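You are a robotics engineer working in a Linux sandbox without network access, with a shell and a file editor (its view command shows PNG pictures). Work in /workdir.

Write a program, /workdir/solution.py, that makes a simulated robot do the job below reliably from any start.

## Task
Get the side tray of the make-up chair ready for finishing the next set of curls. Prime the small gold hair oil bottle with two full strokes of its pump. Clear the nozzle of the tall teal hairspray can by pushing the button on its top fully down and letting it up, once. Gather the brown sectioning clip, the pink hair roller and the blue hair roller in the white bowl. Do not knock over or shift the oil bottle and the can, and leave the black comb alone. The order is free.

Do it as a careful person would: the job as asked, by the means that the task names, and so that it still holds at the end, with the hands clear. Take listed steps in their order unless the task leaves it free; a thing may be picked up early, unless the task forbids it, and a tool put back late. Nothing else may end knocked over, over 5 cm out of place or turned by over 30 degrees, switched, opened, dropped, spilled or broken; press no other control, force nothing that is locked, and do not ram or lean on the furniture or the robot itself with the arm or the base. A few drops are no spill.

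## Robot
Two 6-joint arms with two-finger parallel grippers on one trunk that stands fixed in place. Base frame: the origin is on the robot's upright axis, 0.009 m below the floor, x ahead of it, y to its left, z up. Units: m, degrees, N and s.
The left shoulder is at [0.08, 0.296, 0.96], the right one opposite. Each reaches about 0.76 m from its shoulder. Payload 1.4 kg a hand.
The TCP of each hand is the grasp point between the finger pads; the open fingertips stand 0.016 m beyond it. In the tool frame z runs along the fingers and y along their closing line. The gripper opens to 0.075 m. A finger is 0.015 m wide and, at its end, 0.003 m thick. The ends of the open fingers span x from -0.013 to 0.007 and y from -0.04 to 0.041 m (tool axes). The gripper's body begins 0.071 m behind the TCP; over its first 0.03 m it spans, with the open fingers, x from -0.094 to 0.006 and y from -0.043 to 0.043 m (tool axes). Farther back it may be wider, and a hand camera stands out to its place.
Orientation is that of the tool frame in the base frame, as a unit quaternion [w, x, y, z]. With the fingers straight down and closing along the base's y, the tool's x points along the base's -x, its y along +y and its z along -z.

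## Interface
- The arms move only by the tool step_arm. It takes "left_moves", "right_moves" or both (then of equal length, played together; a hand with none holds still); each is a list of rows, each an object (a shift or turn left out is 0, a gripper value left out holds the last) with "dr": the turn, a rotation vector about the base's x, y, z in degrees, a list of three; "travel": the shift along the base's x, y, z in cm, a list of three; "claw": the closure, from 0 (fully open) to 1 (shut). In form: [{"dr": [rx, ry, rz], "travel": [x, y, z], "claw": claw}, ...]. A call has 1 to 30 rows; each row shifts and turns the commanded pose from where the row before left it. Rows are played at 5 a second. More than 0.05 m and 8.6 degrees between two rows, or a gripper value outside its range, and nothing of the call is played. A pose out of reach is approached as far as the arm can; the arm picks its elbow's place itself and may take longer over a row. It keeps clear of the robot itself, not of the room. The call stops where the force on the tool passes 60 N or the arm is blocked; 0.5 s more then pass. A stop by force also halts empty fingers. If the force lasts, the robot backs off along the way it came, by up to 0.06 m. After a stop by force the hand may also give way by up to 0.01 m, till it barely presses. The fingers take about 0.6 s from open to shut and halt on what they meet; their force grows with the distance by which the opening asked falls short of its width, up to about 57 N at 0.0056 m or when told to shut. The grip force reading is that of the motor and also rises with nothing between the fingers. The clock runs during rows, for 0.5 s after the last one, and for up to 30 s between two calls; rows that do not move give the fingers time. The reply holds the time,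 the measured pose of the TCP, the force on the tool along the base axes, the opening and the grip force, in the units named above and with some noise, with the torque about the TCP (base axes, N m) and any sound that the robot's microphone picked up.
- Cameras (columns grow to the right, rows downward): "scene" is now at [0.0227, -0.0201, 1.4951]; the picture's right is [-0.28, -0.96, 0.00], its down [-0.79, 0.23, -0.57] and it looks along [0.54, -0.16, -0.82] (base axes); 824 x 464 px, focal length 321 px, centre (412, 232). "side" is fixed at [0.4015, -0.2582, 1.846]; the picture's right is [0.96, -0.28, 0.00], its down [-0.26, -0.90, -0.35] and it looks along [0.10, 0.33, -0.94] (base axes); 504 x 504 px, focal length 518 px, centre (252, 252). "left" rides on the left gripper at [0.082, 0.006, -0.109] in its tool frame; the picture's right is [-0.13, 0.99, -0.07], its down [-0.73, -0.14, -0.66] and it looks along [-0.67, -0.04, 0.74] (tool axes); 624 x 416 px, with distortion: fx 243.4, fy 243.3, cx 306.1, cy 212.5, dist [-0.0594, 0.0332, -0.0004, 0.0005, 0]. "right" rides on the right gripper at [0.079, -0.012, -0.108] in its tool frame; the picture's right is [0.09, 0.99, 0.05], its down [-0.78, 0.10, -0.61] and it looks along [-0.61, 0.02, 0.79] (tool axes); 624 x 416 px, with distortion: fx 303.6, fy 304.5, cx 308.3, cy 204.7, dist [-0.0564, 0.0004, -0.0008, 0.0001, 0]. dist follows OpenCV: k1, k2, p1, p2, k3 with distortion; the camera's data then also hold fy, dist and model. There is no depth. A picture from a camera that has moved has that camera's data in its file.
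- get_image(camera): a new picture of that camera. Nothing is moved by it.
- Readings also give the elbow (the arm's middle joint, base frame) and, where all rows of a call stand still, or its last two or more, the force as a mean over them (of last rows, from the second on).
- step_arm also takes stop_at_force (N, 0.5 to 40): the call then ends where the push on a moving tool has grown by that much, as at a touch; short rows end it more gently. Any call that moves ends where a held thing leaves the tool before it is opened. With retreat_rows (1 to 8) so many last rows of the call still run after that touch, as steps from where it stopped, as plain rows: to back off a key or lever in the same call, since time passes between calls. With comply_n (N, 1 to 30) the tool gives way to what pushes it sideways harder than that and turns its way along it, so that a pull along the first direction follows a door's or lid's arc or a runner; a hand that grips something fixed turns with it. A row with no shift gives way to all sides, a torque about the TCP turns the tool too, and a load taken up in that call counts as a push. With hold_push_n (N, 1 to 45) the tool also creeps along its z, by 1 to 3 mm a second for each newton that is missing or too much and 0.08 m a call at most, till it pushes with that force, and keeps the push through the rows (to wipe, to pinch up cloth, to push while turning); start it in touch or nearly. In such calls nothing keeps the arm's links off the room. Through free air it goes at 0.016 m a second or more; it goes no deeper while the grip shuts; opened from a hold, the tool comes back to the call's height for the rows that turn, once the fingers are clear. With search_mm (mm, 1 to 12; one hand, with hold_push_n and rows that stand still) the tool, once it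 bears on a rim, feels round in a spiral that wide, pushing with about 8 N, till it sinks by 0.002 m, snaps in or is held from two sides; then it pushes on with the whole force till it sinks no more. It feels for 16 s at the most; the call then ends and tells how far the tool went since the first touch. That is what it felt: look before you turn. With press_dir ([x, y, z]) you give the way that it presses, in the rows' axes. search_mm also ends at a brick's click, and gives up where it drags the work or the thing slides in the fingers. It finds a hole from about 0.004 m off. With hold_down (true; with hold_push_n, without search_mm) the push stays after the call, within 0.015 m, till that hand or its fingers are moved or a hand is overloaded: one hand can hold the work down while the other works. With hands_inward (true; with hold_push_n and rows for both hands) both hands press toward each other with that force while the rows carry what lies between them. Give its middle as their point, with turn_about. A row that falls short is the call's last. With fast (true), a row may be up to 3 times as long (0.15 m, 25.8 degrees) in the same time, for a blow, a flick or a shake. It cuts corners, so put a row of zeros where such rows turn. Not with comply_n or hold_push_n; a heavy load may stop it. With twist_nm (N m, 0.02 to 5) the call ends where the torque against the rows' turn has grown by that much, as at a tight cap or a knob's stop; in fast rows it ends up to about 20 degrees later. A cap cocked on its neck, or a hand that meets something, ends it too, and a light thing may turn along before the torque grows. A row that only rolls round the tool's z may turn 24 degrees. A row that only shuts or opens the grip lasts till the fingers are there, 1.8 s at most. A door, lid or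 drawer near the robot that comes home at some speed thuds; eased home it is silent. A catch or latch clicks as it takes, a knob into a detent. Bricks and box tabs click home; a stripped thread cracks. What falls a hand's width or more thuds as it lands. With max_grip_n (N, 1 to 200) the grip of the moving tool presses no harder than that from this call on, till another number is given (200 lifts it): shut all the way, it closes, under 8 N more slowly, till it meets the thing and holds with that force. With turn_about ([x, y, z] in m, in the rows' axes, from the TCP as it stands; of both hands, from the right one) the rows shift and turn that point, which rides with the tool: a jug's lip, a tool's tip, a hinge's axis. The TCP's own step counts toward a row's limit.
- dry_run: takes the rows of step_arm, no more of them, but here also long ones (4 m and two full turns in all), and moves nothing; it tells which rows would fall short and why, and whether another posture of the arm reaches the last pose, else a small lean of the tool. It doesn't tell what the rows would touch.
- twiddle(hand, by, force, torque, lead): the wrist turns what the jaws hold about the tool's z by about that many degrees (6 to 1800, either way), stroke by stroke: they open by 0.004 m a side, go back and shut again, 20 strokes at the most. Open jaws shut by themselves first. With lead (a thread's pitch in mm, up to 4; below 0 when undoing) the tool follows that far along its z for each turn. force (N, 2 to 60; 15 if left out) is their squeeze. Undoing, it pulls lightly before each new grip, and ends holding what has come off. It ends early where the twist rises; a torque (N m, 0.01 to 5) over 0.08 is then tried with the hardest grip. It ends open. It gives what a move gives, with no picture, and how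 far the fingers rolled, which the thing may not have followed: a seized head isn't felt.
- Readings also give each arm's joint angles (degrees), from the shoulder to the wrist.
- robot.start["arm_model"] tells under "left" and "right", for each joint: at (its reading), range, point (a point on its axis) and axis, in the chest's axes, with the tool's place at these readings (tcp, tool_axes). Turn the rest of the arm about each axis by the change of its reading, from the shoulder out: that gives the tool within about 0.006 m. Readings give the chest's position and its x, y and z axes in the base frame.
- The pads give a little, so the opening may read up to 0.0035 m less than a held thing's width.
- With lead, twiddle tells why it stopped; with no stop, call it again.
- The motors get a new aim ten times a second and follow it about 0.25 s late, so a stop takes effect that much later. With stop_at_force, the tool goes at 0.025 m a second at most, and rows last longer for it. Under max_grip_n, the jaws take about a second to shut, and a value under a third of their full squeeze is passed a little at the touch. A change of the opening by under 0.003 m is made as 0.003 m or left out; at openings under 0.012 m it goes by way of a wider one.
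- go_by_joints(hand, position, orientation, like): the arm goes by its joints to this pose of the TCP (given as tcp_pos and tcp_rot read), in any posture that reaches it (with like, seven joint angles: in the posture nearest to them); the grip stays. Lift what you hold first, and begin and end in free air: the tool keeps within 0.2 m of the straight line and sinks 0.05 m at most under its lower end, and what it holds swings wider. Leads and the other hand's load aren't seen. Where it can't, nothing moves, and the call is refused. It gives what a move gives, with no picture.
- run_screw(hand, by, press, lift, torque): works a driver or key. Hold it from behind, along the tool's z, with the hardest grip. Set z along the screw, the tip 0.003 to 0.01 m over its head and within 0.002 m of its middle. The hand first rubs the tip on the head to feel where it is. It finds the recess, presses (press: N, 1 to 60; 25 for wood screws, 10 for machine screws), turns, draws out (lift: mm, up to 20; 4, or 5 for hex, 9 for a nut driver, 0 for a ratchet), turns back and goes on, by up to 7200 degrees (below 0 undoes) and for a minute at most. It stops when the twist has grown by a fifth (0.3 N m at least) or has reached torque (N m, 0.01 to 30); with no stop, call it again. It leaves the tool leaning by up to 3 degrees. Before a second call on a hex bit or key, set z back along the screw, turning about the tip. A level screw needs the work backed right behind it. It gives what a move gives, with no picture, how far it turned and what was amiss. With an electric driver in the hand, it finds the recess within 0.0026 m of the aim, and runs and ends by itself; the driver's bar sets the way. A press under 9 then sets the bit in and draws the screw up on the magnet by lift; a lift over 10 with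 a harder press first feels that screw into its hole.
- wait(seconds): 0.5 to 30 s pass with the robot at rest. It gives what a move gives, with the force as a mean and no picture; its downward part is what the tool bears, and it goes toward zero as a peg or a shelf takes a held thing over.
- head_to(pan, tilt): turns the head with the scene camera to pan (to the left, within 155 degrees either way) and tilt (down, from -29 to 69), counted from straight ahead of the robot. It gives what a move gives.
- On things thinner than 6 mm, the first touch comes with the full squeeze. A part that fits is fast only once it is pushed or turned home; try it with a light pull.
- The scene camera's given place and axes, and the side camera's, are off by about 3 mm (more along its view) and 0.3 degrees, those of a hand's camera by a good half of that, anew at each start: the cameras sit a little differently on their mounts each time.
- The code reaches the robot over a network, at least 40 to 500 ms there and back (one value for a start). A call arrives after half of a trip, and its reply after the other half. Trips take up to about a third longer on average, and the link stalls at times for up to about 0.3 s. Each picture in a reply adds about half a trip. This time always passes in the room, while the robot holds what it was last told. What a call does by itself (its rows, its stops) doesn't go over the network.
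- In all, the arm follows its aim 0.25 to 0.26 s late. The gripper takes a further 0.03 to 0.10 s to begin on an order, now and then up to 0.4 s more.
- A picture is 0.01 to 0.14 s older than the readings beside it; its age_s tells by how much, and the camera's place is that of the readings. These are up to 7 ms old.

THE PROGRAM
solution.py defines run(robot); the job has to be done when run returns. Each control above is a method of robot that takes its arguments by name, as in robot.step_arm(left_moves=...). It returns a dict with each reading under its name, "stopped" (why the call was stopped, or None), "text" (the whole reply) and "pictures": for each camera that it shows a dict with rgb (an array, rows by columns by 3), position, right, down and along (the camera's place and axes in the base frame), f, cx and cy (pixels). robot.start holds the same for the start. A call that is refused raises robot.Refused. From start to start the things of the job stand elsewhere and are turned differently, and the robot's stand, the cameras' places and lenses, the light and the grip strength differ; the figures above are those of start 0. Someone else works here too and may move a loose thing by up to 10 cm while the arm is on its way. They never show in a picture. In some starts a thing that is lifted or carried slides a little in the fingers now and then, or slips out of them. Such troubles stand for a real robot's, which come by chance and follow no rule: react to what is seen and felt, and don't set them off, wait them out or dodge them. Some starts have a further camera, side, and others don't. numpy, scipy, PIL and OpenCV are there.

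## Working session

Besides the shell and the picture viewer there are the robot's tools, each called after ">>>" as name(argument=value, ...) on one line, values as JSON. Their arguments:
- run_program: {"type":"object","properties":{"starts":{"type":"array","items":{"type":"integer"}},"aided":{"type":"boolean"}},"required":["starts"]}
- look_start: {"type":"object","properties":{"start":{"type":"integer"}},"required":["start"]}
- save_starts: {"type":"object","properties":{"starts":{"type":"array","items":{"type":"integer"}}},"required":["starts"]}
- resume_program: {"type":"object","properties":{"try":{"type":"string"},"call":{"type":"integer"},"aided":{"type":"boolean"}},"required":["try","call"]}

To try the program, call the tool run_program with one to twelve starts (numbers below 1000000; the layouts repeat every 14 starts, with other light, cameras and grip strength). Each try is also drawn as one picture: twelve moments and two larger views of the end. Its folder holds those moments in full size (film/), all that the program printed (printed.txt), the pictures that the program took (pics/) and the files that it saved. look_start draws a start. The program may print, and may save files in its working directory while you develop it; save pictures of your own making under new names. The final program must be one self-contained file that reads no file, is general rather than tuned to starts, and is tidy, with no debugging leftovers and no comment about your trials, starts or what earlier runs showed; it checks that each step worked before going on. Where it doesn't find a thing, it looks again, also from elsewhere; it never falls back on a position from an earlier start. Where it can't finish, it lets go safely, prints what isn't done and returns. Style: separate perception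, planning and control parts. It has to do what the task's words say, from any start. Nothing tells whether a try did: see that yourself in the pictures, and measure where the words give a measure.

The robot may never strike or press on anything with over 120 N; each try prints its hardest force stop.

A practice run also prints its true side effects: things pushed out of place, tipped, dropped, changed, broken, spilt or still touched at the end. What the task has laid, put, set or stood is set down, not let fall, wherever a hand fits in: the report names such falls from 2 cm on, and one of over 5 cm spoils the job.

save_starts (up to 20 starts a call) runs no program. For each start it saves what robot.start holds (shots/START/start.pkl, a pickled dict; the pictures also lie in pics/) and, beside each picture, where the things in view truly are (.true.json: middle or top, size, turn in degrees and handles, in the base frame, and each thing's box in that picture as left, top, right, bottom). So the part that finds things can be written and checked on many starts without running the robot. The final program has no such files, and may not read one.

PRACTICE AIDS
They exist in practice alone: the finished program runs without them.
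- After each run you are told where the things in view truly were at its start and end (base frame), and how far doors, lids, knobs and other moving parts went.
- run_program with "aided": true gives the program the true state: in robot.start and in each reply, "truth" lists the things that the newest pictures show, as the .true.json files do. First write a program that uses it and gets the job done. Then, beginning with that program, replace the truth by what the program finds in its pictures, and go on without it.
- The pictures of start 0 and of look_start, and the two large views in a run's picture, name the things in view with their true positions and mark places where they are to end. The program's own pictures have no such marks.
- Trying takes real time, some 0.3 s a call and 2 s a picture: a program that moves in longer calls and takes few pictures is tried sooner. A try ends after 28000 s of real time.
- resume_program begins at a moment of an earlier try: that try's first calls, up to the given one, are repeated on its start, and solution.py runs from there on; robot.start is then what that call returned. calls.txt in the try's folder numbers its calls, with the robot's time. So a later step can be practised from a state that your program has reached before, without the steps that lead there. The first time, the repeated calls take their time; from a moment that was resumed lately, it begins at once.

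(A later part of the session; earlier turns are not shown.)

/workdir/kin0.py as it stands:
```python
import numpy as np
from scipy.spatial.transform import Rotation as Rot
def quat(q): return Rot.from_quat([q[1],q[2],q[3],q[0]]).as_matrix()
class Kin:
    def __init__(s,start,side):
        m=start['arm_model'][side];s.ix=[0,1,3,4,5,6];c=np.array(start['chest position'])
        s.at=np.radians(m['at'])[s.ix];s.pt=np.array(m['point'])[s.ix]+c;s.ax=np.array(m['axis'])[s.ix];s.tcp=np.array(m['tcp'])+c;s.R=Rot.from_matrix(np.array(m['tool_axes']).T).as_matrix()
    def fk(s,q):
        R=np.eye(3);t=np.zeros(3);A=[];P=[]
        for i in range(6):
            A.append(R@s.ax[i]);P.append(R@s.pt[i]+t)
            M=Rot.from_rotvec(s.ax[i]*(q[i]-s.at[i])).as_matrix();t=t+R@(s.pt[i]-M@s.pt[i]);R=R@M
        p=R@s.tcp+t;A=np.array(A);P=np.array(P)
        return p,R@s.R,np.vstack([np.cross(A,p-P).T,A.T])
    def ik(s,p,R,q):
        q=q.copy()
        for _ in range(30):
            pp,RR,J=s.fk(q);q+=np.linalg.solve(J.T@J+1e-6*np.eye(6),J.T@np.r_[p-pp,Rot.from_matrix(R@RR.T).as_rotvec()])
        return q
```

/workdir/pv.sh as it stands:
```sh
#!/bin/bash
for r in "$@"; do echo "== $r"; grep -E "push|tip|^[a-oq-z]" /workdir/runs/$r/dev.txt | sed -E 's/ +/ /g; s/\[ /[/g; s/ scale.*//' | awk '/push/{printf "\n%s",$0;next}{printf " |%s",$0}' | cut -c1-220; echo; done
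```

View /workdir/start0/pics/000_scene.png

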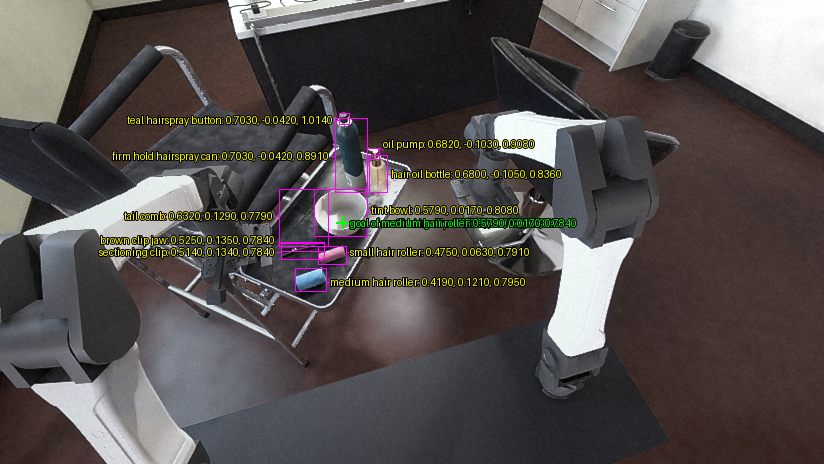

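```bash
cd /workdir && ./pv.sh 015_start0 015_start12 015_start2 015_start3 015_start4 015_start7 014_start10; ls runs/015_start0 runs/016_start0; cat runs/016_start0/printed.txt | head -60
```

```text
== 015_start0
 | tip [-1.4 -0.4 4. ]
 #14 push 0.0/21.9 F [0.26, 0.04, 2.07] lag [-0.1 1.5 -0.9 1.4 0.2 0. ] [(-0.0, [0.68, -0.104, 0.917])] | tip [1. -0.7 0.9]
 #16 push 7.0/21.9 F [-2.69, -0.73, 7.51] lag [0.1 3.7 2.8 7.1 0.3 0.1] [(0.0019, [0.68, -0.104, 0.915])] | tip [1.4 -1.8 -0.7]
 #18 push 14.0/21.9 F [1.59, 0.74, 14.83] lag [0. 6.6 4.9 13.1 0.2 0.1] [(0.007, [0.68, -0.104, 0.91])] | tip [-0.7 -1.9 -6.2]
 #20 push 21.0/21.9 F [1.29, 0.37, 21.23] lag [-0.1 9.8 6.8 19.5 0.1 -0.2] [(0.007, [0.68, -0.104, 0.91])] | tip [-0.9 -1.8 -6.2]
 #22 push 0.0/21.9 F [-0.02, 0.06, -0.45] lag [-0. -0.2 0.7 0.8 0.2 -0.2] [(-0.0, [0.666, -0.11, 0.917])]
 #24 push 0.0/21.9 F [6.09, 1.34, -0.64] lag [-0. -1.4 0.6 0. 0.1 -0.3] [(-0.0, [0.665, -0.11, 0.917])] | tip [3.4 -2.6 3.5] | tip [1. 0.2 4.7]
 #37 push 0.0/21.8 F [-2.02, -0.47, 0.25] lag [0.3 1.2 -1. 0.6 0.3 -0.2] [(-0.0, [0.665, -0.11, 0.917])] |work: the gold hair oil bottle is not where it was | tip [0.3 0.4 4.2]
 #53 push 0.0/22.8 F [4.15, 1.4, 2.72] lag [-0.1 1.6 -0.9 1.5 -0.1 0.2] [(-0.0, [0.665, -0.11, 0.917])] | tip [2.4 -0.9 0.5]
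 #55 push 7.0/22.8 F [-0.35, 0.17, 7.93] lag [0. 4.2 1.5 7.4 0.1 0.1] [(0.0028, [0.665, -0.11, 0.915])] | tip [1.9 -1.7 -3. ]
 #57 push 14.0/22.8 F [-1.14, -0.17, 14.06] lag [-0. 7.2 3.4 13.2 0.1 0. ] [(0.007, [0.665, -0.11, 0.91])] | tip [-0.6 -1.9 -6.4]
 #59 push 21.0/22.8 F [-2.04, -0.17, 20.8] lag [0. 10.1 5.5 19.3 0.1 0. ] [(0.007, [0.665, -0.11, 0.91])] | tip [-0.2 -2.1 -6.8]
 #61 push 0.0/22.8 F [-1.43, -0.23, -1.2] lag [0. 0.2 -0.3 -0.4 0.2 -0.1] [(-0.0, [0.625, -0.117, 0.917])]
 #62 push 0.0/22.8 F [1.6, 0.39, -1.66] lag [0.1 -1. 0.1 -0.4 0.1 -0. ] [(-0.0, [0.625, -0.117, 0.917])] | tip [0.3 -0.3 4.8]
 #74 push 0.0/17.5 F [-1.5, -0.96, 1.77] lag [0.2 1.2 0.4 1.1 0.2 -0.1] [(-0.0, [0.703, -0.042, 1.023])] | tip [4.7 0.3 0.7]
 #76 push 4.0/17.5 F [-6.67, -3.55, 3.68] lag [0.1 3.1 1.7 6.5 0.2 -0.1] [(0.0003, [0.703, -0.042, 1.023])] | tip [4.4 1. 0.2]
 #78 push 8.0/17.5 F [-0.1, 0.09, 9.65] lag [0.1 4.9 3. 11.5 0.1 0. ] [(0.0028, [0.703, -0.042, 1.021])] | tip [4.7 0.9 -2.3]
 #80 push 12.0/17.5 F [0.61, -0.05, 13.48] lag [0.2 6.8 4.2 17.2 0.2 0. ] [(0.003, [0.703, -0.042, 1.02])] | tip [5.5 1.2 -2.4]
 #82 push 0.0/17.5 F [4.97, 1.41, 2.27] lag [-0.1 1. -0.4 3.6 -0.1 -0.1] [(-0.0, [0.703, -0.042, 1.023])]
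 #87 push 0.0/17.5 F [0.2, -0.16, -1.83] lag [-0. -0.8 -0.7 0.3 0. -0.1] [(-0.0, [0.703, -0.042, 1.023])] |gather: no hand can get there |gather: no hand can get there |gather: no hand can get there |gather: no hand can 

== 015_start12
 | tip [0.1 -0.1 7.4]
 #16 push 0.0/28.1 F [0.39, 0.04, 1.7] lag [-0.3 1. -0.2 0.2 -0.3 0.1] [(-0.0, [0.599, 0.078, 0.915])] | tip [-0.1 0.4 -0.5]
 #18 push 7.0/28.1 F [-1.95, 1.55, 7.18] lag [-0.2 3.7 2. 4.5 0.4 -0. ] [(-0.0, [0.599, 0.078, 0.915])] | tip [-0. 0.3 -0.7]
 #20 push 14.0/28.1 F [-0.69, 0.47, 14.32] lag [-0.1 6.5 3.5 9.1 1.2 0. ] [(0.0018, [0.599, 0.078, 0.913])] | tip [-0.6 0.3 -2.4]
 #22 push 21.0/28.1 F [-1.48, 0.44, 20.19] lag [-0.2 8.7 5.9 13.1 1.7 -0. ] [(0.0041, [0.599, 0.078, 0.911])] | tip [-0.3 0.2 -5. ]
 #24 push 28.0/28.1 F [3.47, -1.37, 26.75] lag [-0.1 11. 7.2 18.1 2.5 -0.1] [(0.0069, [0.599, 0.078, 0.908])] | tip [0. 0.2 -8. ]
 #26 push 28.1/28.1 F [2.97, -1.25, 26.85] lag [-0.1 11. 7.3 18.2 2.5 -0.1] [(0.0069, [0.599, 0.078, 0.908])] | tip [-0.2 0.1 -7.8]
 #28 push 0.0/28.1 F [0.41, -0.01, 1.28] lag [-0.1 1.3 -0.8 0.9 0.1 -0. ] [(-0.0, [0.6, 0.077, 0.915])]
 #31 push 0.0/28.1 F [-4.03, 2.11, -2.84] lag [-0.2 -1.2 0.5 -0.3 -0. -0.1] [(-0.0, [0.599, 0.077, 0.915])] | tip [0.6 -0. 8.2]
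 #41 push 0.0/28.1 F [-0.52, 0.3, 2.41] lag [-0.1 1.3 -0.1 0.5 0.1 -0.1] [(-0.0, [0.601, 0.077, 0.916])] | tip [0. -0.3 -0.4]
 #43 push 7.0/28.1 F [-2.92, 1.68, 7.43] lag [-0.1 3.9 2.3 4.3 0.7 -0.3] [(-0.0, [0.599, 0.077, 0.915])] | tip [-0.1 -0.1 -0.7]
 #45 push 14.0/28.1 F [0.65, -0.51, 16.58] lag [-0.2 6.8 3.4 9.2 1.1 -0.2] [(0.0023, [0.599, 0.077, 0.913])] | tip [-0.9 0. -2.8]
 #47 push 21.0/28.1 F [1.16, -0.24, 21.95] lag [-0.2 9.3 5.3 13.6 1.8 -0.3] [(0.0049, [0.599, 0.077, 0.91])] | tip [-0.5 -0.1 -5.3]
 #49 push 28.0/28.1 F [2.83, -1.2, 27.74] lag [-0.1 11.9 6.1 19.1 2.6 -0.3] [(0.007, [0.599, 0.077, 0.908])] | tip [0. -0. -8.]
 #51 push 28.1/28.1 F [2.94, -1.07, 27.33] lag [-0.1 11.9 6.1 19.2 2.6 -0.3] [(0.007, [0.599, 0.077, 0.908])] | tip [-0.3 -0.1 -7.7]
 #53 push 0.0/28.1 F [-4.83, 2.3, 0.25] lag [-0.1 0.9 0.6 -0. 0.1 0.2] [(-0.0, [0.601, 0.076, 0.916])]
 #57 push 0.0/28.1 F [-2.16, 0.98, -2.88] lag [-0.2 -1. -0.1 -0. -0.2 -0.1] [(-0.0, [0.599, 0.077, 0.915])] | tip [-3.2 -0.7 1.1] | tip [-0.7 0.8 5.5]
 #77 push 0.0/18.2 F [-3.12, 0.84, 1.04] lag [0.1 1.2 -0.1 0.7 0.1 0.1] [(-0.0, [0.623, 0.139, 1.021])] | tip [3.3 0.6 0.7]
 #79 push 4.0/18.2 F [-2.53, 0.55, 4.73] lag [-0. 2.8 1.2 6. 0.1 0.1] [(0.0001, [0.623, 0.139, 1.021])] | tip [3.1 0.7 0.5]
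 #81 push 8.0/18.2 F [-2.33, 0.9, 9.24] lag [0. 4.1 2.7 11.1 -0. 0.1] [(0.0029, [0.623, 0.139, 1.018])] | tip [3.2 0.8 -2.4]
 #83 push 12.0/18.2 F [-1.46, -0.43, 12.25] lag [-0. 5.5 4.5 15.7 0. 0.1] [(0.003, [0.623, 0.139, 1.018])] | tip [3.7 0.9 -2.9]
 #85 push 0.0/18.2 F [-4.52, 1.09, -0.61] lag [0.1 0.6 0.3 1.3 0. 0.1] [(-0.0, [0.623, 0.139, 1.021])]
 #88 push 0.0/18.2 F [3.62, -1.03, -1.11] lag [0. -0.9 0.6 -0.4 0.1 0.2] [(-0.0, [0.623, 0.139, 1.021])] |gather: the brown sectioning clip has moved

== 015_start2
 | tip [3.8 -1.3 0.8] | tip [-3. -0.3 0.8] | tip [-0.2 -2.4 6.8] | tip [-1.3 -1.6 6.9]
 #37 push 0.0/19.0 F [-6.89, -2.43, 1.25] lag [0.1 1.1 1.4 1.2 -0.1 0.1] [(-0.0, [0.705, -0.056, 0.909])] | tip [7.4 -1.2 0.1] |work: the fingers are off the middle of the oil pump | tip [6. -0.3 0.5] | tip [-3.2 1. 3.3]
 #68 push 0.0/19.0 F [1.07, 0.56, 2.92] lag [-0. 1.3 0.6 1.9 0.1 -0.1] [(-0.0, [0.705, -0.057, 0.91])] | tip [6.9 -0.1 0.1] |work: the fingers are off the middle of the oil pump | tip [1.8 0.9 0.9] | tip [-1.9 0.3 0.9] |
 #101 push 0.0/19.0 F [-0.59, 0.0, 3.33] lag [0.1 1.3 1.3 1.1 0.2 0. ] [(-0.0, [0.706, -0.055, 0.909])] | tip [6.4 -0.3 0.8] |work: the fingers are off the middle of the oil pump | tip [0.4 0.3 0.8] | tip [-2.2 0.1 1.3] 
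 #134 push 0.0/18.9 F [-7.63, -2.4, 2.07] lag [-0.1 1.2 1.8 0.7 -0.2 0.1] [(-0.0, [0.706, -0.055, 0.909])] | tip [5.6 -0.7 0.9]
 #136 push 7.0/18.9 F [-2.37, -0.8, 8.96] lag [-0.1 4.6 3.7 9.5 0.1 0.2] [(-0.0, [0.705, -0.056, 0.909])] | tip [7.6 -0.7 0. ]
 #138 push 0.0/18.9 F [-7.67, -2.69, 1.5] lag [-0.1 0.9 1.8 1.2 -0.1 -0.1] [(-0.0, [0.705, -0.056, 0.909])] |work: the fingers are off the middle of the oil pump | tip [2.6 -1.2 1.1] | tip [0.1 -2. 6. ]
 #165 push 0.0/19.0 F [-0.86, -1.06, 2.71] lag [0.2 1.3 1.4 1.1 0.1 -0.2] [(-0.0, [0.705, -0.056, 0.909])] | tip [5.9 -3.4 0.7] |work: the fingers are off the middle of the oil pump | tip [0.4 0.3 0.7] | tip [-2.9 -1. 1.
 #194 push 0.0/19.0 F [1.1, 0.07, 1.97] lag [-0. 1.1 0.5 0.4 -0.2 -0.3] [(-0.0, [0.705, -0.056, 0.909])] | tip [3.2 0.4 0.8]
 #196 push 7.0/19.0 F [-3.28, -0.95, 7.73] lag [0.1 4.1 3.8 8. -0.1 -0.2] [(-0.0, [0.705, -0.056, 0.909])] | tip [3.8 0.6 0.7]
 #198 push 14.0/19.0 F [-0.41, -0.19, 14.87] lag [0. 7.5 5.1 17.6 -0.1 -0. ] [(0.0003, [0.703, -0.057, 0.909])] | tip [6.3 1.2 -0.7]
 #200 push 0.0/19.0 F [0.47, -0.03, 0.35] lag [-0. 0.3 1.3 0.9 0. -0.2] [(-0.0, [0.703, -0.057, 0.909])] |work: the fingers are off the middle of the oil pump | tip [-0.2 -1. 1.4] | tip [-0.7 0.4 3.4]
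 #222 push 0.0/16.3 F [-2.18, -1.22, 2.17] lag [0.2 1.2 1.1 -0. 0.1 -0. ] [(-0.0, [0.73, 0.006, 1.015])] | tip [1.3 0.4 1.5]
 #224 push 4.0/16.3 F [-1.24, -0.48, 6.07] lag [0.2 2.9 2.7 6.2 0. 0.1] [(0.0011, [0.73, 0.006, 1.014])] | tip [2.4 0.3 0.1]
 #226 push 8.0/16.3 F [-3.2, -1.78, 8.19] lag [0.2 4.5 4.6 11.8 0.1 0.1] [(0.003, [0.73, 0.006, 1.012])] | tip [4.3 0.5 -1.9]
 #228 push 12.0/16.3 F [-0.92, -0.23, 12.49] lag [0.1 7. 4.8 18.3 0. -0. ] [(0.003, [0.73, 0.006, 1.012])] | tip [2.4 1. -2.5]
 #230 push 0.0/16.3 F [2.09, 0.54, 1.47] lag [0.1 0.1 1.9 1.5 0. -0.2] [(-0.0, [0.73, 0.006, 1.015])]
 #235 push 0.0/16.3 F [10.73, 4.56, 0.4] lag [0.2 -1.6 1.3 -0.6 0.1 -0.3] [(-0.0, [0.73, 0.006, 1.015])]

== 015_start3
 | tip [-1.6 -1.2 4.5]
 #16 push 0.0/39.1 F [0.46, 0.15, 2.73] lag [0. 1.3 0. 0.3 0.1 -0.2] [(-0.0, [0.561, -0.164, 0.899])] | tip [-2. -1.2 1. ]
 #18 push 7.0/39.1 F [2.13, 1.09, 10.35] lag [-0.1 3.7 1.8 2.7 -0.7 -0. ] [(-0.0, [0.562, -0.164, 0.899])] | tip [-2.2 -1. 0.4]
 #20 push 14.0/39.1 F [-2.5, -0.9, 15.83] lag [-0.1 6. 3.6 4.9 -1.4 0. ] [(0.001, [0.562, -0.164, 0.898])] | tip [-2.1 -1.3 -1.1]
 #22 push 21.0/39.1 F [0.38, 0.32, 21.88] lag [-0. 8.2 4.9 7.3 -2.2 0. ] [(0.0033, [0.562, -0.164, 0.896])] | tip [-2.2 -1.1 -3.1]
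 #24 push 28.0/39.1 F [-2.09, -0.51, 26.72] lag [0. 9.6 7.2 9.4 -2.9 0.1] [(0.0054, [0.562, -0.164, 0.894])] | tip [-1.7 -1.5 -6. ]
 #26 push 35.0/39.1 F [-1.48, -0.32, 33.59] lag [-0. 12.8 7.2 13.2 -3.7 0. ] [(0.007, [0.562, -0.164, 0.892])] | tip [-1.7 -1.4 -7.6]
 #28 push 39.1/39.1 F [-2.12, -0.81, 37.22] lag [-0.1 14.1 8.5 14.4 -4.2 0.1] [(0.007, [0.562, -0.164, 0.892])] | tip [-1.5 -1.3 -7.4]
 #30 push 0.0/39.1 F [-4.12, -1.39, 0.83] lag [-0. 0.7 1.1 -0.5 0. 0. ] [(-0.0, [0.562, -0.164, 0.899])]
 #34 push 0.0/39.1 F [5.8, 2.28, 0.02] lag [-0.1 -1.1 0.5 -0.3 -0. -0. ] [(-0.0, [0.562, -0.164, 0.899])] | tip [-2.4 -1. 7.9] | tip [-0.3 -1.9 4.8]
 #43 push 0.0/38.9 F [-4.2, -1.41, -0.23] lag [0.2 1.1 -0.8 0.5 0. 0.1] [(-0.0, [0.562, -0.164, 0.899])] | tip [-2.5 -1.3 0.8]
 #45 push 7.0/38.9 F [-2.95, -0.62, 7.35] lag [0.1 3.3 1.4 2.5 -0.9 0.1] [(-0.0, [0.562, -0.164, 0.899])] | tip [-2.6 -1.2 0.6]
 #47 push 14.0/38.9 F [-3.11, -1.57, 14.19] lag [0.1 5.4 3.5 4.6 -1.7 0.1] [(0.0006, [0.562, -0.164, 0.898])] | tip [-2.8 -1.5 -0.1]
 #49 push 21.0/38.9 F [-0.92, -0.53, 20.44] lag [0.1 7.7 5.1 6.8 -2.5 0.1] [(0.0028, [0.562, -0.164, 0.896])] | tip [-3. -1.5 -2.4]
 #51 push 28.0/38.9 F [1.9, -0.1, 26.5] lag [0.1 10. 5.6 10.2 -3.4 0.2] [(0.0048, [0.562, -0.164, 0.894])] | tip [-2.3 -1.7 -5.6]
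 #53 push 35.0/38.9 F [3.6, 0.94, 32.97] lag [0.1 12.3 7.2 12.7 -4.1 0.3] [(0.007, [0.562, -0.164, 0.892])] | tip [-2.4 -1.5 -7.5]
 #55 push 38.9/38.9 F [-1.77, -1.11, 35.16] lag [0. 13.4 8.6 13.7 -4.6 0.1] [(0.007, [0.562, -0.164, 0.892])] | tip [-2.4 -1.4 -7.5]
 #57 push 0.0/38.9 F [-2.51, -0.86, 0.08] lag [0. 0.6 0.1 -0.1 -0.5 0.3] [(-0.0, [0.563, -0.164, 0.899])]
 #59 push 0.0/38.9 F [4.72, 1.62, -0.02] lag [0.1 -1.1 0.6 -0.5 -0.1 -0. ] [(-0.0, [0.563, -0.164, 0.899])] | tip [1.3 1.2 5.4]
 #70 push 0.0/18.1 F [-3.93, -0.84, 1.01] lag [0.1 1. 0.3 0.6 0.4 -0.1] [(-0.0, [0.621, -0.138, 1.005])] | tip [3.2 2.4 0.6]
 #72 push 4.0/18.1 F [-1.75, -0.83, 5.62] lag [0.1 2.5 1.5 6. 0.4 0. ] [(0.003, [0.621, -0.138, 1.002])] | tip [2.7 2.2 -3. ]
 #74 push 8.0/18.1 F [-2.19, -0.74, 8.43] lag [-0.1 4.1 2.9 11. 0.1 0. ] [(0.003, [0.621, -0.138, 1.002])] | tip [2.9 2.1 -2.6]
 #76 push 0.0/18.1 F [-0.12, 0.08, 0.82] lag [-0.1 0.8 0.1 1.6 -0.1 -0. ] [(0.0006, [0.621, -0.138, 1.004])]
 #80 push 0.0/18.1 F [3.58, 1.14, -1.19] lag [-0.1 -1.1 0.1 0.1 0. -0. ] [(-0.0, [0.621, -0.138, 1.005])] |gather: the hand did not get a steady view of the white bowl |gather: no hand can get there |gather: no hand can 

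== 015_start4
 | tip [-0.1 -3.2 4.8]
 #18 push 0.0/61.3 F [-2.65, 0.88, 1.27] lag [-0.1 1.2 -0.3 0.1 0. -0.3] [(-0.0, [0.536, -0.393, 0.911])] | tip [-0.2 -3.5 1.2]
 #20 push 7.0/61.3 F [5.36, -0.78, 9.19] lag [-0.1 2.6 1.1 1. 0.7 -0.5] [(0.007, [0.536, -0.393, 0.904])] | tip [-0.1 -3.5 -6. ]
 #22 push 14.0/61.3 F [-5.2, 2.08, 11.32] lag [-0.1 4.6 2.7 1.4 1.4 -0.5] [(0.007, [0.536, -0.393, 0.904])] | tip [0.1 -3.5 -6.1]
 #24 push 0.0/61.3 F [-0.06, 0.95, 1.57] lag [-0.1 0.3 0.6 -0.3 0.1 -0.1] [(0.0027, [0.536, -0.393, 0.908])]
 #26 push 0.0/61.3 F [6.44, -1.66, 0.71] lag [-0.1 -1.2 0.8 -0.4 -0. -0.2] [(-0.0, [0.536, -0.393, 0.911])] | tip [1. -4. 5.9]
 #33 push 0.0/61.5 F [-6.28, 1.78, -1.16] lag [-0.1 1.2 -0.7 0.5 -0. -0.1] [(-0.0, [0.536, -0.393, 0.911])] | tip [-0.1 -4.4 2.2]
 #35 push 7.0/61.5 F [-3.34, 1.41, 4.8] lag [-0. 2.5 0.5 1.4 0.7 -0.4] [(0.007, [0.536, -0.393, 0.904])] | tip [0. -4.2 -6.1]
 #37 push 14.0/61.5 F [4.26, -0.86, 14.31] lag [-0. 4.5 2.3 1.7 1.4 -0.6] [(0.007, [0.536, -0.393, 0.904])] | tip [0.1 -4.4 -6. ]
 #39 push 0.0/61.5 F [-3.61, 0.92, 0.34] lag [-0.1 0. 0.8 -0.6 0. -0.2] [(0.0018, [0.536, -0.393, 0.909])]
 #41 push 0.0/61.5 F [6.26, -1.67, 0.51] lag [-0.1 -1.3 0.8 -0.7 0.1 -0.2] [(-0.0, [0.536, -0.393, 0.911])] | tip [-2. 0.9 7.1] | tip [-0.2 0.8 5.1]
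 #62 push 0.0/18.8 F [-1.94, -0.53, 2.67] lag [0. 1.1 0.3 1.8 -0.2 -0.1] [(0.0014, [0.569, -0.336, 1.015])] | tip [10.4 0.1 -2.1] |work: the fingers are off the middle of the hairspray button | tip [-0.1 0.2 3.3]
 #81 push 0.0/18.8 F [-3.71, -0.08, 1.39] lag [0.1 1.1 -0. 1.9 0.1 0. ] [(0.0008, [0.569, -0.336, 1.016])] | tip [5.4 0.4 -0.6]
 #83 push 4.0/18.8 F [-2.85, 0.2, 4.1] lag [0.1 2.2 1.5 6.7 0.1 -0.1] [(0.003, [0.569, -0.336, 1.014])] | tip [6.3 0.7 -3.1]
 #85 push 0.0/18.8 F [-2.12, 0.07, 0.06] lag [0.1 0.9 0.2 1.9 0. -0.1] [(0.001, [0.569, -0.336, 1.016])] |work: the fingers are off the middle of the hairspray button | tip [-0.3 1.4 6.4]
 #96 push 0.0/18.8 F [-3.67, 0.0, 0.92] lag [0. 1. 0.2 0.5 -0. -0.1] [(-0.0, [0.569, -0.336, 1.017])] | tip [3.2 1. 0.3]
 #98 push 4.0/18.8 F [0.0, -0.19, 5.91] lag [0. 2.1 1.5 5.6 -0. -0.1] [(0.003, [0.569, -0.336, 1.014])] | tip [3.3 1. -2.6]
 #100 push 8.0/18.8 F [-2.41, -0.09, 8.66] lag [-0. 3.3 3.1 10.6 -0.1 -0.2] [(0.003, [0.569, -0.336, 1.014])] | tip [4.1 1. -2.9]
 #102 push 0.0/18.8 F [0.23, -0.68, 1.01] lag [-0.2 0.6 0.3 1.2 -0.3 -0.2] [(-0.0, [0.569, -0.336, 1.017])]
 #105 push 0.0/18.8 F [4.34, -0.74, 0.53] lag [-0. -0.8 0.3 0.2 -0.1 -0.2] [(-0.0, [0.569, -0.336, 1.017])]

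== 015_start7
 | tip [-1.3 -4.3 9.2]
 #20 push 0.0/52.6 F [-7.7, -2.95, -1.56] lag [-0. 1.1 -0.4 0.4 0.1 0. ] [(-0.0, [0.513, -0.095, 0.907])] | tip [-1.7 -4.2 -1.3]
 #22 push 7.0/52.6 F [0.78, 0.24, 9.04] lag [-0. 3.4 1. 1.6 0.8 -0.2] [(-0.0, [0.513, -0.095, 0.907])] | tip [-1.5 -4.1 -1.2]
 #24 push 14.0/52.6 F [-2.8, -1.01, 13.47] lag [-0.1 5. 3.7 1.8 1.4 -0.3] [(-0.0, [0.513, -0.095, 0.907])] | tip [-1.4 -3.9 -1.6]
 #26 push 21.0/52.6 F [-0.81, 0.24, 20.8] lag [-0.2 7.5 4.3 3.5 2.1 -0.6] [(0.002, [0.513, -0.095, 0.905])] | tip [-1.4 -4.2 -3.5]
 #28 push 28.0/52.6 F [1.86, 1.33, 27.7] lag [-0.2 9.4 5.4 4.7 2.9 -0.8] [(0.0037, [0.513, -0.095, 0.903])] | tip [-1.3 -4. -5.6]
 #30 push 35.0/52.6 F [-3.09, -0.66, 31.08] lag [-0.2 11.3 6.5 6.1 3.7 -1. ] [(0.0057, [0.513, -0.095, 0.901])] | tip [-1.3 -4. -7.2]
 #32 push 42.0/52.6 F [2.54, 1.94, 38.96] lag [-0.3 13.5 7.9 7.4 4.4 -1.2] [(0.007, [0.513, -0.096, 0.9])] | tip [-1.5 -4.4 -8.6]
 #34 push 46.0/52.6 F [0.18, 0.88, 41.58] lag [-0.3 15. 8.4 8.3 4.8 -1.3] [(0.007, [0.513, -0.096, 0.9])] | tip [-1.5 -4.2 -8.5]
 #36 push 0.0/52.6 F [-2.1, -0.88, 0.75] lag [-0. 0.9 0. 0. 0.1 -0.1] [(-0.0, [0.513, -0.096, 0.907])]
 #39 push 0.0/52.6 F [6.06, 2.48, 0.65] lag [-0. -0.8 -0.2 0.1 0.3 -0.1] [(-0.0, [0.513, -0.096, 0.907])] | tip [-1.3 -2.7 -0.9] | tip [-1.7 -1.9 7.2]
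 #59 push 0.0/53.2 F [5.2, 2.14, 4.92] lag [0.2 1.1 0.3 -0.2 0.1 0.1] [(-0.0, [0.513, -0.095, 0.907])] | tip [-2.7 -1.6 -1.2]
 #61 push 7.0/53.2 F [3.09, 0.62, 11.06] lag [0.1 3.3 1.7 1. 0.7 -0.1] [(-0.0, [0.513, -0.095, 0.907])] | tip [-2.6 -1.6 -1.5]
 #63 push 14.0/53.2 F [-3.01, -1.16, 14.71] lag [0.2 5.7 3. 2.2 1.6 -0.3] [(0.0001, [0.513, -0.095, 0.907])] | tip [-2.6 -2.1 -1.5]
 #65 push 21.0/53.2 F [-1.32, -0.45, 21.11] lag [0.1 7.9 3.8 3.6 2.2 -0.5] [(0.0021, [0.513, -0.095, 0.905])] | tip [-2.4 -1.3 -3.5]
 #67 push 28.0/53.2 F [1.49, 0.56, 27.42] lag [0.1 9.8 4.9 4.7 3. -0.7] [(0.0039, [0.513, -0.095, 0.903])] | tip [-2.7 -1.4 -5.3]
 #69 push 35.0/53.2 F [-1.17, -0.46, 32.15] lag [0.1 11.7 6.4 5.9 3.7 -0.9] [(0.0058, [0.513, -0.095, 0.901])] | tip [-2.4 -1.3 -7.1]
 #71 push 42.0/53.2 F [-3.08, -0.99, 37.09] lag [0.1 13.5 8.4 6.6 4.5 -1. ] [(0.007, [0.513, -0.095, 0.9])] | tip [-2.7 -1.5 -8.4]
 #73 push 46.0/53.2 F [-0.12, 0.8, 42.88] lag [-0. 15.2 8.5 7.9 4.9 -1.2] [(0.007, [0.513, -0.095, 0.9])] | tip [-2.7 -1.5 -8.9]
 #75 push 0.0/53.2 F [-2.23, -0.82, 1.16] lag [0.2 1.2 -0. 0.1 0.1 -0. ] [(-0.0, [0.513, -0.095, 0.907])]
 #79 push 0.0/53.2 F [8.72, 3.48, 1.76] lag [0.2 -0.7 -0.6 0.5 0.1 -0. ] [(-0.0, [0.513, -0.095, 0.907])] | tip [0.9 2.1 7. ] | tip [-0.2 0.5 5.2]
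 #99 push 0.0/18.5 F [-3.6, -2.18, 0.32] lag [-0. 1.1 -0.1 1.6 0.5 0. ] [(-0.0, [0.539, -0.035, 1.013])] | tip [6.3 -0.6 0.6] |work: the fingers are off the middle of the hairspray button | tip [1.7 0.1 6.1]
 #111 push 0.0/18.4 F [-3.93, -2.23, 0.82] lag [0. 1. -0.1 0.9 0. -0.2] [(-0.0, [0.539, -0.035, 1.013])] | tip [5.1 -0. 0.5]
 #113 push 4.0/18.4 F [-2.95, -1.05, 4.18] lag [-0.1 2.4 1.2 6.5 0. -0.1] [(-0.0, [0.539, -0.035, 1.013])] | tip [5.4 0.4 0.5]
 #115 push 8.0/18.4 F [-1.22, 0.02, 9.03] lag [-0. 3.7 3.3 10.5 0.2 0. ] [(0.0016, [0.539, -0.035, 1.011])] | tip [5. -0.3 -1.5]
 #117 push 12.0/18.4 F [-1.23, 0.22, 13.0] lag [0.2 5. 4.5 16. 0.5 0.1] [(0.003, [0.539, -0.035, 1.01])] | tip [5.8 -3.1 -3.1]
 #119 push 0.0/18.4 F [0.63, -0.1, 1.63] lag [0.2 0.5 0.5 0.9 0.1 -0.1] [(-0.0, [0.539, -0.035, 1.013])] |work: the fingers are off the middle of the hairspray button

== 014_start10
 | tip [-0.4 -1.6 7.3] | tip [0.9 -1.5 3.2]
 #18 push 4.0/31.3 F [-0.01, 0.17, 6.82] lag [0. 2.9 1.3 3.6 0.2 -0.1] [(-0.0, [0.596, -0.219, 0.916]), (-0.0, [0.617, -0.157, 1.022])] | tip [0.1 -1.6 3.9]
 #20 push 8.0/31.3 F [-1.6, -0.59, 10.46] lag [-0. 4.3 2.6 5.5 0.4 -0.1] [(-0.0, [0.596, -0.219, 0.916]), (-0.0, [0.617, -0.157, 1.022])] | tip [-0.1 -1.5 3.9]
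 #22 push 12.0/31.3 F [-0.48, -0.19, 14.02] lag [0.1 5.6 3.7 7.5 0.7 0. ] [(0.0016, [0.596, -0.219, 0.915]), (-0.0, [0.617, -0.157, 1.022])] | tip [0. -1.9 1.7]
 #24 push 16.0/31.3 F [1.06, -0.13, 18.23] lag [0.1 7.2 4.1 10.2 1.1 0.1] [(0.0038, [0.596, -0.219, 0.912]), (-0.0, [0.617, -0.157, 1.022])] | tip [0.1 -1.4 -0.2]
 #26 push 20.0/31.3 F [0.11, -0.21, 21.53] lag [0.1 8.1 5.9 11.4 1.3 0. ] [(0.0052, [0.596, -0.219, 0.911]), (-0.0, [0.617, -0.157, 1.022])] | tip [-0.2 -1.4 -2.1]
 #28 push 24.0/31.3 F [4.15, 0.16, 25.11] lag [0.1 9.4 6.3 14.2 1.7 -0. ] [(0.0065, [0.596, -0.219, 0.91]), (-0.0, [0.617, -0.157, 1.022])] | tip [0.6 -1.2 -3.9]
 #30 push 28.0/31.3 F [1.31, 0.1, 27.56] lag [0.1 10.7 7.5 16.3 1.9 0.1] [(0.007, [0.596, -0.219, 0.909]), (-0.0, [0.617, -0.157, 1.022])] | tip [0.4 -1.4 -4.3]
 #32 push 0.0/31.3 F [-7.11, -0.75, 0.2] lag [0.1 1.2 0.6 1.2 0.1 -0.1] [(-0.0, [0.597, -0.219, 0.916]), (-0.0, [0.617, -0.157, 1.022])] | tip [-2.3 -1.8 3.4] | tip [-1.5 1.4 5.5] | tip [0.4 1.1 6.7] | tip [-0.2 1.1 3.6]
 #51 push 4.0/31.6 F [-1.66, 0.16, 4.33] lag [-0.1 1.8 1.4 2. 0.4 -0.1] [(-0.0, [0.597, -0.219, 0.916]), (-0.0, [0.617, -0.157, 1.022])] | tip [-0. 0.8 3.5]
 #53 push 8.0/31.6 F [-1.84, -0.03, 8.47] lag [-0.1 3.6 2.1 4.5 0.6 -0.2] [(-0.0, [0.597, -0.219, 0.916]), (-0.0, [0.617, -0.157, 1.022])] | tip [-0.3 1.1 3.8]
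 #55 push 12.0/31.6 F [3.12, 0.09, 14.04] lag [-0.1 5.1 2.8 6.8 0.9 -0.1] [(0.0014, [0.597, -0.219, 0.915]), (-0.0, [0.617, -0.157, 1.022])] | tip [-0.5 1.1 1.5]
 #57 push 16.0/31.6 F [-1.57, 0.09, 15.6] lag [-0.1 6.5 3.9 8.7 1.2 -0.1] [(0.0025, [0.597, -0.219, 0.914]), (-0.0, [0.617, -0.157, 1.022])] | tip [-0.6 0.8 1.3]
 #59 push 20.0/31.6 F [0.89, 0.05, 19.78] lag [-0.1 7.9 4.5 10.9 1.5 -0. ] [(0.0043, [0.597, -0.219, 0.912]), (-0.0, [0.617, -0.157, 1.022])] | tip [-0.6 1.4 -0.8]
 #61 push 24.0/31.6 F [1.35, 0.51, 22.81] lag [-0.1 9.3 5.6 13. 1.8 -0. ] [(0.0058, [0.597, -0.219, 0.91]), (-0.0, [0.617, -0.157, 1.022])] | tip [-0.5 0.9 -2.8]
 #63 push 28.0/31.6 F [-0.01, 0.28, 25.2] lag [0. 9.9 7.1 14.8 2.1 -0. ] [(0.007, [0.597, -0.219, 0.909]), (-0.0, [0.617, -0.157, 1.022])] | tip [0.4 0.8 -4.5]
 #65 push 31.6/31.6 F [0.95, 0.37, 29.21] lag [-0.1 11.5 7.8 16.9 2.3 -0. ] [(0.007, [0.597, -0.219, 0.909]), (-0.0, [0.617, -0.157, 1.022])] | tip [-0.1 0.8 -4.2]
 #67 push 0.0/31.6 F [-1.15, -0.14, 0.61] lag [-0.1 0.2 0.5 -0.1 0.2 -0.2] [(-0.0, [0.598, -0.219, 0.916]), (-0.0, [0.617, -0.157, 1.022])] | tip [-0.7 -1.3 6.1] | tip [2.1 -0.7 2.1]
 #84 push 3.5/18.2 F [-0.57, -0.1, 5.09] lag [-0.1 2.2 1.7 5.5 -0.2 -0.3] [(-0.0, [0.597, -0.219, 0.916]), (0.003, [0.617, -0.157, 1.019])] | tip [1.2 0.6 -1.2]
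 #86 push 7.0/18.2 F [-2.25, -0.64, 8.17] lag [-0. 3.6 2.9 10. -0.1 -0.2] [(-0.0, [0.597, -0.219, 0.916]), (0.003, [0.617, -0.157, 1.019])] | tip [1.7 1.4 -1.4]
 #88 push 0.0/18.2 F [-2.36, -0.86, 0.21] lag [-0.1 0.7 0.5 1.2 -0.2 -0.3] [(-0.0, [0.597, -0.219, 0.916]), (0.0014, [0.617, -0.157, 1.021])]

runs/015_start0:
calls.txt
dev.txt
film
film.png
log.pkl
o_003.jpg
o_005.jpg
o_011.jpg
o_015.jpg
o_017.jpg
o_019.jpg
o_021.jpg
o_028.jpg
o_030.jpg
o_038.jpg
o_041.jpg
o_044.jpg
o_046.jpg
o_050.jpg
o_054.jpg
o_056.jpg
o_058.jpg
o_060.jpg
o_066.jpg
o_070.jpg
o_075.jpg
o_077.jpg
o_079.jpg
o_081.jpg
o_091.jpg
o_097.jpg
o_099.jpg
o_106.jpg
o_114.jpg
o_116.jpg
o_119.jpg
o_126.jpg
o_132.jpg
pics
printed.txt
solution.py

runs/016_start0:
calls.txt
film
film.png
pics
printed.txt
solution.py
 96.8 q [54.64 48.42 32.87] lag [10.06  5.62 19.19] r,z 636.4 905.8 [-2.3, -0.5, 20.7] 0.007 [0.665, -0.11, 0.836] 0
19.1 97.5 q [55.23 47.47 32.72] lag [ 8.59  5.98 17.54] r,z 639.5 905.5 [-2.6, -0.9, 17.6] 0.007 [0.665, -0.11, 0.836] 0
17.2 98.3 q [54.76 48.31 31.99] lag [ 8.16  4.56 16.47] r,z 639.1 905.6 [-1.7, 0.4, 17.5] 0.007 [0.665, -0.11, 0.836] 0
15.3 99.0 q [55.13 47.13 32.64] lag [ 6.9   5.14 14.03] r,z 640.1 907.3 [-3.2, -1.6, 14.2] 0.007 [0.665, -0.11, 0.836] 0
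13.4 99.8 q [54.55 48.75 30.36] lag [ 6.59  2.94 14.52] r,z 643.0 907.3 [2.2, 2.2, 14.5] 0.007 [0.665, -0.11, 0.836] 0
11.5 100.5 q [54.54 48.29 31.19] lag [ 5.71  2.82 11.9 ] r,z 640.9 907.4 [2.8, 0.1, 12.5] 0.007 [0.665, -0.11, 0.836] 0
9.5 101.4 q [54.87 46.97 32.29] lag [4.5  3.55 9.  ] r,z 640.8 909.4 [2.7, 0.1, 10.6] 0.005 [0.665, -0.11, 0.836] 0
7.6 102.2 q [54.57 47.55 31.16] lag [3.9  2.38 8.34] r,z 642.8 910.6 [-1.8, -0.2, 7.7] 0.0039 [0.665, -0.11, 0.836] 0
5.7 102.9 q [54.56 47.4  30.7 ] lag [3.02 1.94 7.01] r,z 644.6 912.1 [-6.0, -2.0, 5.4] 0.0023 [0.665, -0.11, 0.836] 0
3.8 103.7 q [54.58 47.   31.69] lag [2.12 1.75 4.22] r,z 641.7 911.1 [-5.4, -2.9, 3.9] 0.0003 [0.659, -0.112, 0.836] 0
1.9 104.4 q [54.59 46.86 31.94] lag [1.22 1.3  2.18] r,z 640.7 910.2 [-12.5, -3.3, -0.6] -0.0 [0.657, -0.112, 0.836] 0
0.0 105.2 q [54.52 46.87 31.79] lag [0.4  0.71 0.53] r,z 640.7 910.4 [0.2, -0.1, 1.2] -0.0 [0.657, -0.112, 0.836] 0
```

```bash
cd /workdir && cat fric.py common.py t14.py t16.py
```

```text
import sys,glob,pickle
from sol import *
np.set_printoptions(suppress=True,linewidth=220,precision=2)
def rp(o,s):
    w,x,y,z=o[s+'_tcp_rot'];return Pose(np.array(o[s+'_tcp_pos']),Rotation.from_quat([x,y,z,w]).as_matrix())
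def data(r):
    L=pickle.load(open(glob.glob(f'/workdir/runs/{r}*/log.pkl')[0],'rb'))
    cmd={s:rp(L[0][2],s) for s in ('left','right')};q={s:joints_at(s,cmd[s]) for s in cmd};out=[]
    for i,(n,k,o) in enumerate(L):
        if n!='step_arm': continue
        for s in cmd:
            if s+'_moves' not in k: continue
            for row in k[s+'_moves']:
                cmd[s]=Pose(cmd[s].position+np.array(row['travel'])/100,Rotation.from_rotvec(np.array(row.get('dr',[0,0,0]))*DEG).as_matrix()@cmd[s].rotation)
            qq=joints_at(s,rp(o,s));out.append((i,s,(qq-q[s])/DEG,(joints_at(s,cmd[s])-qq)/DEG,qq/DEG,o.get(s+'_mean force')));q[s]=qq
    return out
if __name__=='__main__':
    for i,s,d,l,q,F in data(sys.argv[1]):
        if abs(l).max()<2.5: print(i,s[0],' '.join('%6.1f:%5.2f'%(a,b) for a,b in zip(d,l)),F)
import pickle,json,glob,cv2,numpy as np
def load(s):
    d=pickle.load(open(f'/workdir/shots/{s}/start.pkl','rb'))
    T={}
    for f in glob.glob(f'/workdir/shots/{s}/pics/*.true.json'):
        for t in json.load(open(f))['things']: T[t['name']]=t
    return d,T
def proj(p,X):
    X=np.atleast_2d(np.array(X,float))-np.array(p['position'])
    x=X@np.array(p['right']);y=X@np.array(p['down']);z=X@np.array(p['along'])
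    x=x/z;y=y/z
    if p.get('dist') is not None:
        k1,k2,p1,p2,k3=p['dist'];r=x*x+y*y;g=1+k1*r+k2*r*r+k3*r**3
        x,y=x*g+2*p1*x*y+p2*(r+2*x*x),y*g+p1*(r+2*y*y)+2*p2*x*y
    return np.stack([p['f']*x+p['cx'],p.get('fy',p['f'])*y+p['cy']],-1)
def grid(ims,n):
    ims=list(ims)
    while len(ims)%n: ims.append(np.zeros_like(ims[0]))
    return np.vstack([np.hstack(ims[i:i+n]) for i in range(0,len(ims),n)])
def crop(im,c,w,h,k):
    M=np.array([[k,0,-k*(c[0]-w/2)],[0,k,-k*(c[1]-h/2)]],float)
    return cv2.warpAffine(im,M,(int(w*k),int(h*k)),flags=cv2.INTER_CUBIC)
def trayframe(T):
    b=np.array(T['tint bowl']['centre']);c=np.array(T['teal hairspray button']['centre']);m=np.array(T['medium hair roller']['centre'])
    o=np.array(T['hair oil bottle']['centre'])
    a=np.arctan2(*((c+o)/2-m)[1::-1])-np.radians(5.5)
    R=np.array([[np.cos(a),-np.sin(a),0],[np.sin(a),np.cos(a),0],[0,0,1]])
    return np.array([b[0],b[1],T['tint bowl']['foot_top_z'][0]]),R
def rect(p,O,R,z,ur,vr,res):
    u,v=np.meshgrid(np.arange(*ur,res),np.arange(vr[1],vr[0],-res))
    X=O+np.stack([u.ravel(),v.ravel(),np.full(u.size,z)],-1)@R.T
    m=proj(p,X).reshape(*u.shape,2).astype(np.float32)
    return cv2.remap(p['rgb'][:,:,::-1],m[...,0],m[...,1],cv2.INTER_CUBIC)
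def pics(run):
    L=pickle.load(open(glob.glob(f'/workdir/runs/{run}*/log.pkl')[0],'rb'));out=[];last={}
    for n,k,o in L:
        if not isinstance(o,dict): continue
        last={**last,**o}
        for c,p in o.get('pictures',{}).items(): out.append((c,p,dict(last)))
    return out
def tr(o): return {t['name']:t for t in o['truth']}
def circ(c,r,n=48):
    a=np.linspace(0,2*np.pi,n);return np.array(c)+np.stack([r*np.cos(a),r*np.sin(a),0*a],-1)
def draw(im,p,X,col=(0,255,0),k=1):
    X=np.array(X)
    if ((X-p['position'])@p['along']).min()<.01: return
    q=proj(p,X)
    if abs(q).max()>3000: return
    cv2.polylines(im,[np.round(((q+.5)*k-.5)*16).astype(np.int32)],False,col,1,cv2.LINE_AA,4)
def traytrue(T):
    O,R=trayframe(T);a=.036
    return O+R@[-.0017,.0275,0],R@np.array([[np.cos(a),-np.sin(a),0],[np.sin(a),np.cos(a),0],[0,0,1]])
import os
def allshots(): return sorted(int(x) for x in os.listdir('/workdir/shots'))
def cliptrue(T):
    c=T['sectioning clip'];a=np.radians(c['yaw'])
    return (np.array(c['centre'])+T['brown clip jaw']['centre'])/2,a
from common import *
from sol import *
import time,sys
from kin0 import quat
np.set_printoptions(suppress=True,linewidth=220)
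def truescene(T):
    O,R=traytrue(T);sc=Scene(Thing(TRAY,O,np.arctan2(R[1,0],R[0,0])))
    for k,n in {CAN:'teal hairspray button',BOTTLE:'hair oil bottle',BOWL:'tint bowl',BLUE_ROLLER:'medium hair roller',PINK_ROLLER:'small hair roller',CLIP:'sectioning clip'}.items():
        c=cliptrue(T)[0] if k is CLIP else T[n]['centre']
        sc.note(Thing(k,np.array([c[0],c[1],O[2]+k.lift]),T[n].get('yaw',0)*DEG if k in LOOSE else 0.))
    return sc
class R_:
    def __init__(s,d): s.start=d
def one(s):
    d,T=load(s);job=Job(R_(d));job.scene=sc=truescene(T);out=[f'{s} mount '+str([((a.eye.mount.position-a.eye.given_mount.position)*1000).round(1) for a in job.arms.values()])]
    J={k:a.joints for k,a in job.arms.items()}
    def P(side): return Planner(sc,job.arms[side].eye,J[side],arm_rods(o:=('left' if side=='right' else 'right'),J[o]))
    def do(tag,f,ign=(),sides=J,load=NO_LOAD):
        t=time.time();p=min((f(P(k)) for k in sides),key=lambda p:p.cost);pl=P(p.side);q=pl.eye.joints_for(p.target);t1=time.time()
        try: path=pl.path(p.lookout,p.opening,load);g=pl.clearance(path,p.opening,load).min()
        except Trouble: g=-1
        J[p.side]=pl.eye.joints_for(p.lookout)
        out.append(f'{tag} {p.side[0]} c{p.cost:.1f} t{np.arccos(-p.target.rotation[2,2].clip(-1,1))/DEG:.0f} s{q[0]/DEG:.0f} r{q[5]/DEG:.0f} g{pl.clearance(q[None],p.opening,ignored=ign)[0]*1000:.0f}/{g*1000:.0f} {t1-t:.0f}+{time.time()-t1:.0f}s');return p
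    for k in J: do('rest',lambda p:p.rest(.075),sides=[k])
    rest=dict(J)
    for k in J: do('over',lambda p:p.overview(sc.tray.to_base(-.06*EX[None])[0]),sides=[k]);J['left']=rest['left']
    for pl in (PUMP,BUTTON): do(pl.name[-4:],lambda p:p.press(pl),[pl.kind])
    for k in LOOSE:
        J.update(rest)
        g=do(k.name[:4],lambda p:p.grasp(k),[k]);h=hold(sc.things.pop(k),g.target);J[g.side]=joints_at(g.side,g.target.shifted(.09*UP))
        p=do('put',lambda p:p.placing(h),list(filter(sc.in_bowl,LOOSE)),[g.side],load_balls(h));pose=p.target.carrying(h.pose);sc.note(Thing(k,pose.position,bearing(pose.rotation[:,0])))
        o=pose.position-sc.things[BOWL].position;out[-1]+=f' @{norm(o[:2])*1000:.0f},{o[2]*1000:.0f}'
    return ' | '.join(out)
if __name__=='__main__':
    from multiprocessing import Pool
    for o in Pool(2).imap(one,[int(x) for x in sys.argv[1:]] or range(14)): print(o)
from fric import *
from t14 import truescene,R_
import re
from scipy.optimize import least_squares
def looks(run):
    L=pickle.load(open(f'runs/{run}/log.pkl','rb'));job=Job(R_(L[0][2]));T={t['name']:t for t in L[0][2]['truth']}
    errs={int(m[1]):np.r_[np.array(m[2].split(),float)*DEG,np.array(m[3].split(),float)/1000] for m in re.finditer(r'#(\d+) look . t=\d+ err \[([^]]*)\] \[([^]]*)\]',open(f'runs/{run}/dev.txt').read())}
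    tray=truescene(T).tray;out={'left':[],'right':[]};last=L[0][2];cmd={s:rp(last,s) for s in out}
    for i,(n,k,o) in enumerate(L):
        T.update({t['name']:t for t in o.get('truth',[])})
        if n=='step_arm':
            last=o
            for s in cmd:
                for row in k.get(s+'_moves',[]): cmd[s]=Pose(cmd[s].position+np.array(row['travel'])/100,Rotation.from_rotvec(np.array(row.get('dr',[0,0,0]))*DEG).as_matrix()@cmd[s].rotation)
        if i not in errs: continue
        s=k['camera'];arm=job.arms[s];arm.reply=last;eye=arm.eye;eye.error=errs[i]
        lag=joints_at(s,cmd[s])-arm.joints
        if abs(lag).max()>2.5*DEG: continue
        v=eye.take(o['pictures'][s],arm.opening,NO_LOAD,0);sc=truescene(T)
        N={BLUE_ROLLER:'medium hair roller',PINK_ROLLER:'small hair roller',CLIP:'sectioning clip'}
        things=[t for kk,t in sc.things.items() if kk in STANDING or T[N[kk]]['centre'][2]<tray.position[2]+kk.lift+.002]+[tray]
        P=eye.true_pose(eye.joints)
        def pose(x): return Pose(P.position+x[:3],Rotation.from_rotvec(x[3:]).as_matrix()@P.rotation)
        f=fit_outlines(lambda x:(v.placed(*pose(x).carrying(eye.mount)),things),spread(*[.006]*3,*[.02]*3),(6,4,3,2,1.4,1,1))
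        out[s].append((i,eye.joints,pose(f.values),f.covariance+spread(*[.001]*3,*[.003]*3),lag))
    return out
def grav(s,q):
    pl,fr=chain(s,q);ax=rotate(fr,JOINT_AXES);t=np.zeros(6)
    for link,m,c in ((1,1.3,(pl[1]+pl[2])/2),(2,1.0,(pl[2]+pl[3])/2),(3,.8,(pl[3]+pl[4])/2),(5,1.0,pl[5]+fr[5]@(0,0,.06))):
        for j in range(link+1): t[j]+=ax[j]@np.cross(c-pl[j],(0,0,-9.8*m))
    return t
def one(run):
  txt=''
  for s,D in looks(run).items():
    if len(D)<6: continue
    q0=np.mean([d[1] for d in D],0);G=[grav(s,d[1]) for d in D];W=[np.linalg.inv(np.linalg.cholesky(d[3])) for d in D]
    def raw(x):
        r=[]
        for (i,q,P,C,lag),g in zip(D,G):
            M=pose_at(s,q+x[:6]+x[9:15]*(q-q0)+x[15]*g/STIFFNESS-.056*lag).shifted(x[6:9]).carrying(Pose(x[16:19],Rotation.from_rotvec(x[19:22]).as_matrix()))
            r.append(np.r_[P.position-M.position,rotation_vector(P.rotation@M.rotation.T)])
        return np.array(r)
    for name,sg,sf,sm in (('off',1e-6,1e-6,.005),('flex',1e-6,.1,.005),('gain',.03,.1,.005),('mount',1e-6,.1,.06)):
        sig=np.r_[[.05]*6,[.004]*3,[sg]*6,sf,[.002]*3,[sm]*3]
        f=least_squares(lambda x:np.r_[np.concatenate([w@r for w,r in zip(W,raw(x*sig))]),x],np.zeros(22),loss='soft_l1');x=f.x*sig
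        txt+=f'{run} {s} n{len(D)} {name} cost {f.cost:.0f} off {(x[:6]/DEG).round(1)} b{(x[6:9]*1e3).round()} gain {(x[9:15]*100).round(1)} flex {x[15]:.3f} m {(x[16:19]*1e3).round()} {(x[19:]/DEG).round(1)}\n'
    if run=='015_start2':
        for (i,q,P,C,lag) in D:
            M=pose_at(s,q);txt+=f'{i} {(q/DEG).round()} {((P.position-M.position)@turn(UP,q[0])*1000).round(1)} {(rotation_vector(P.rotation@M.rotation.T)@turn(UP,q[0])/DEG).round(1)} {(np.sqrt(np.diag(C))[:3]*1000).round(1)}\n'
  return txt
if __name__=='__main__':
    from multiprocessing import Pool
    for t in Pool(2).imap(one,sys.argv[1:]): print(t)
```

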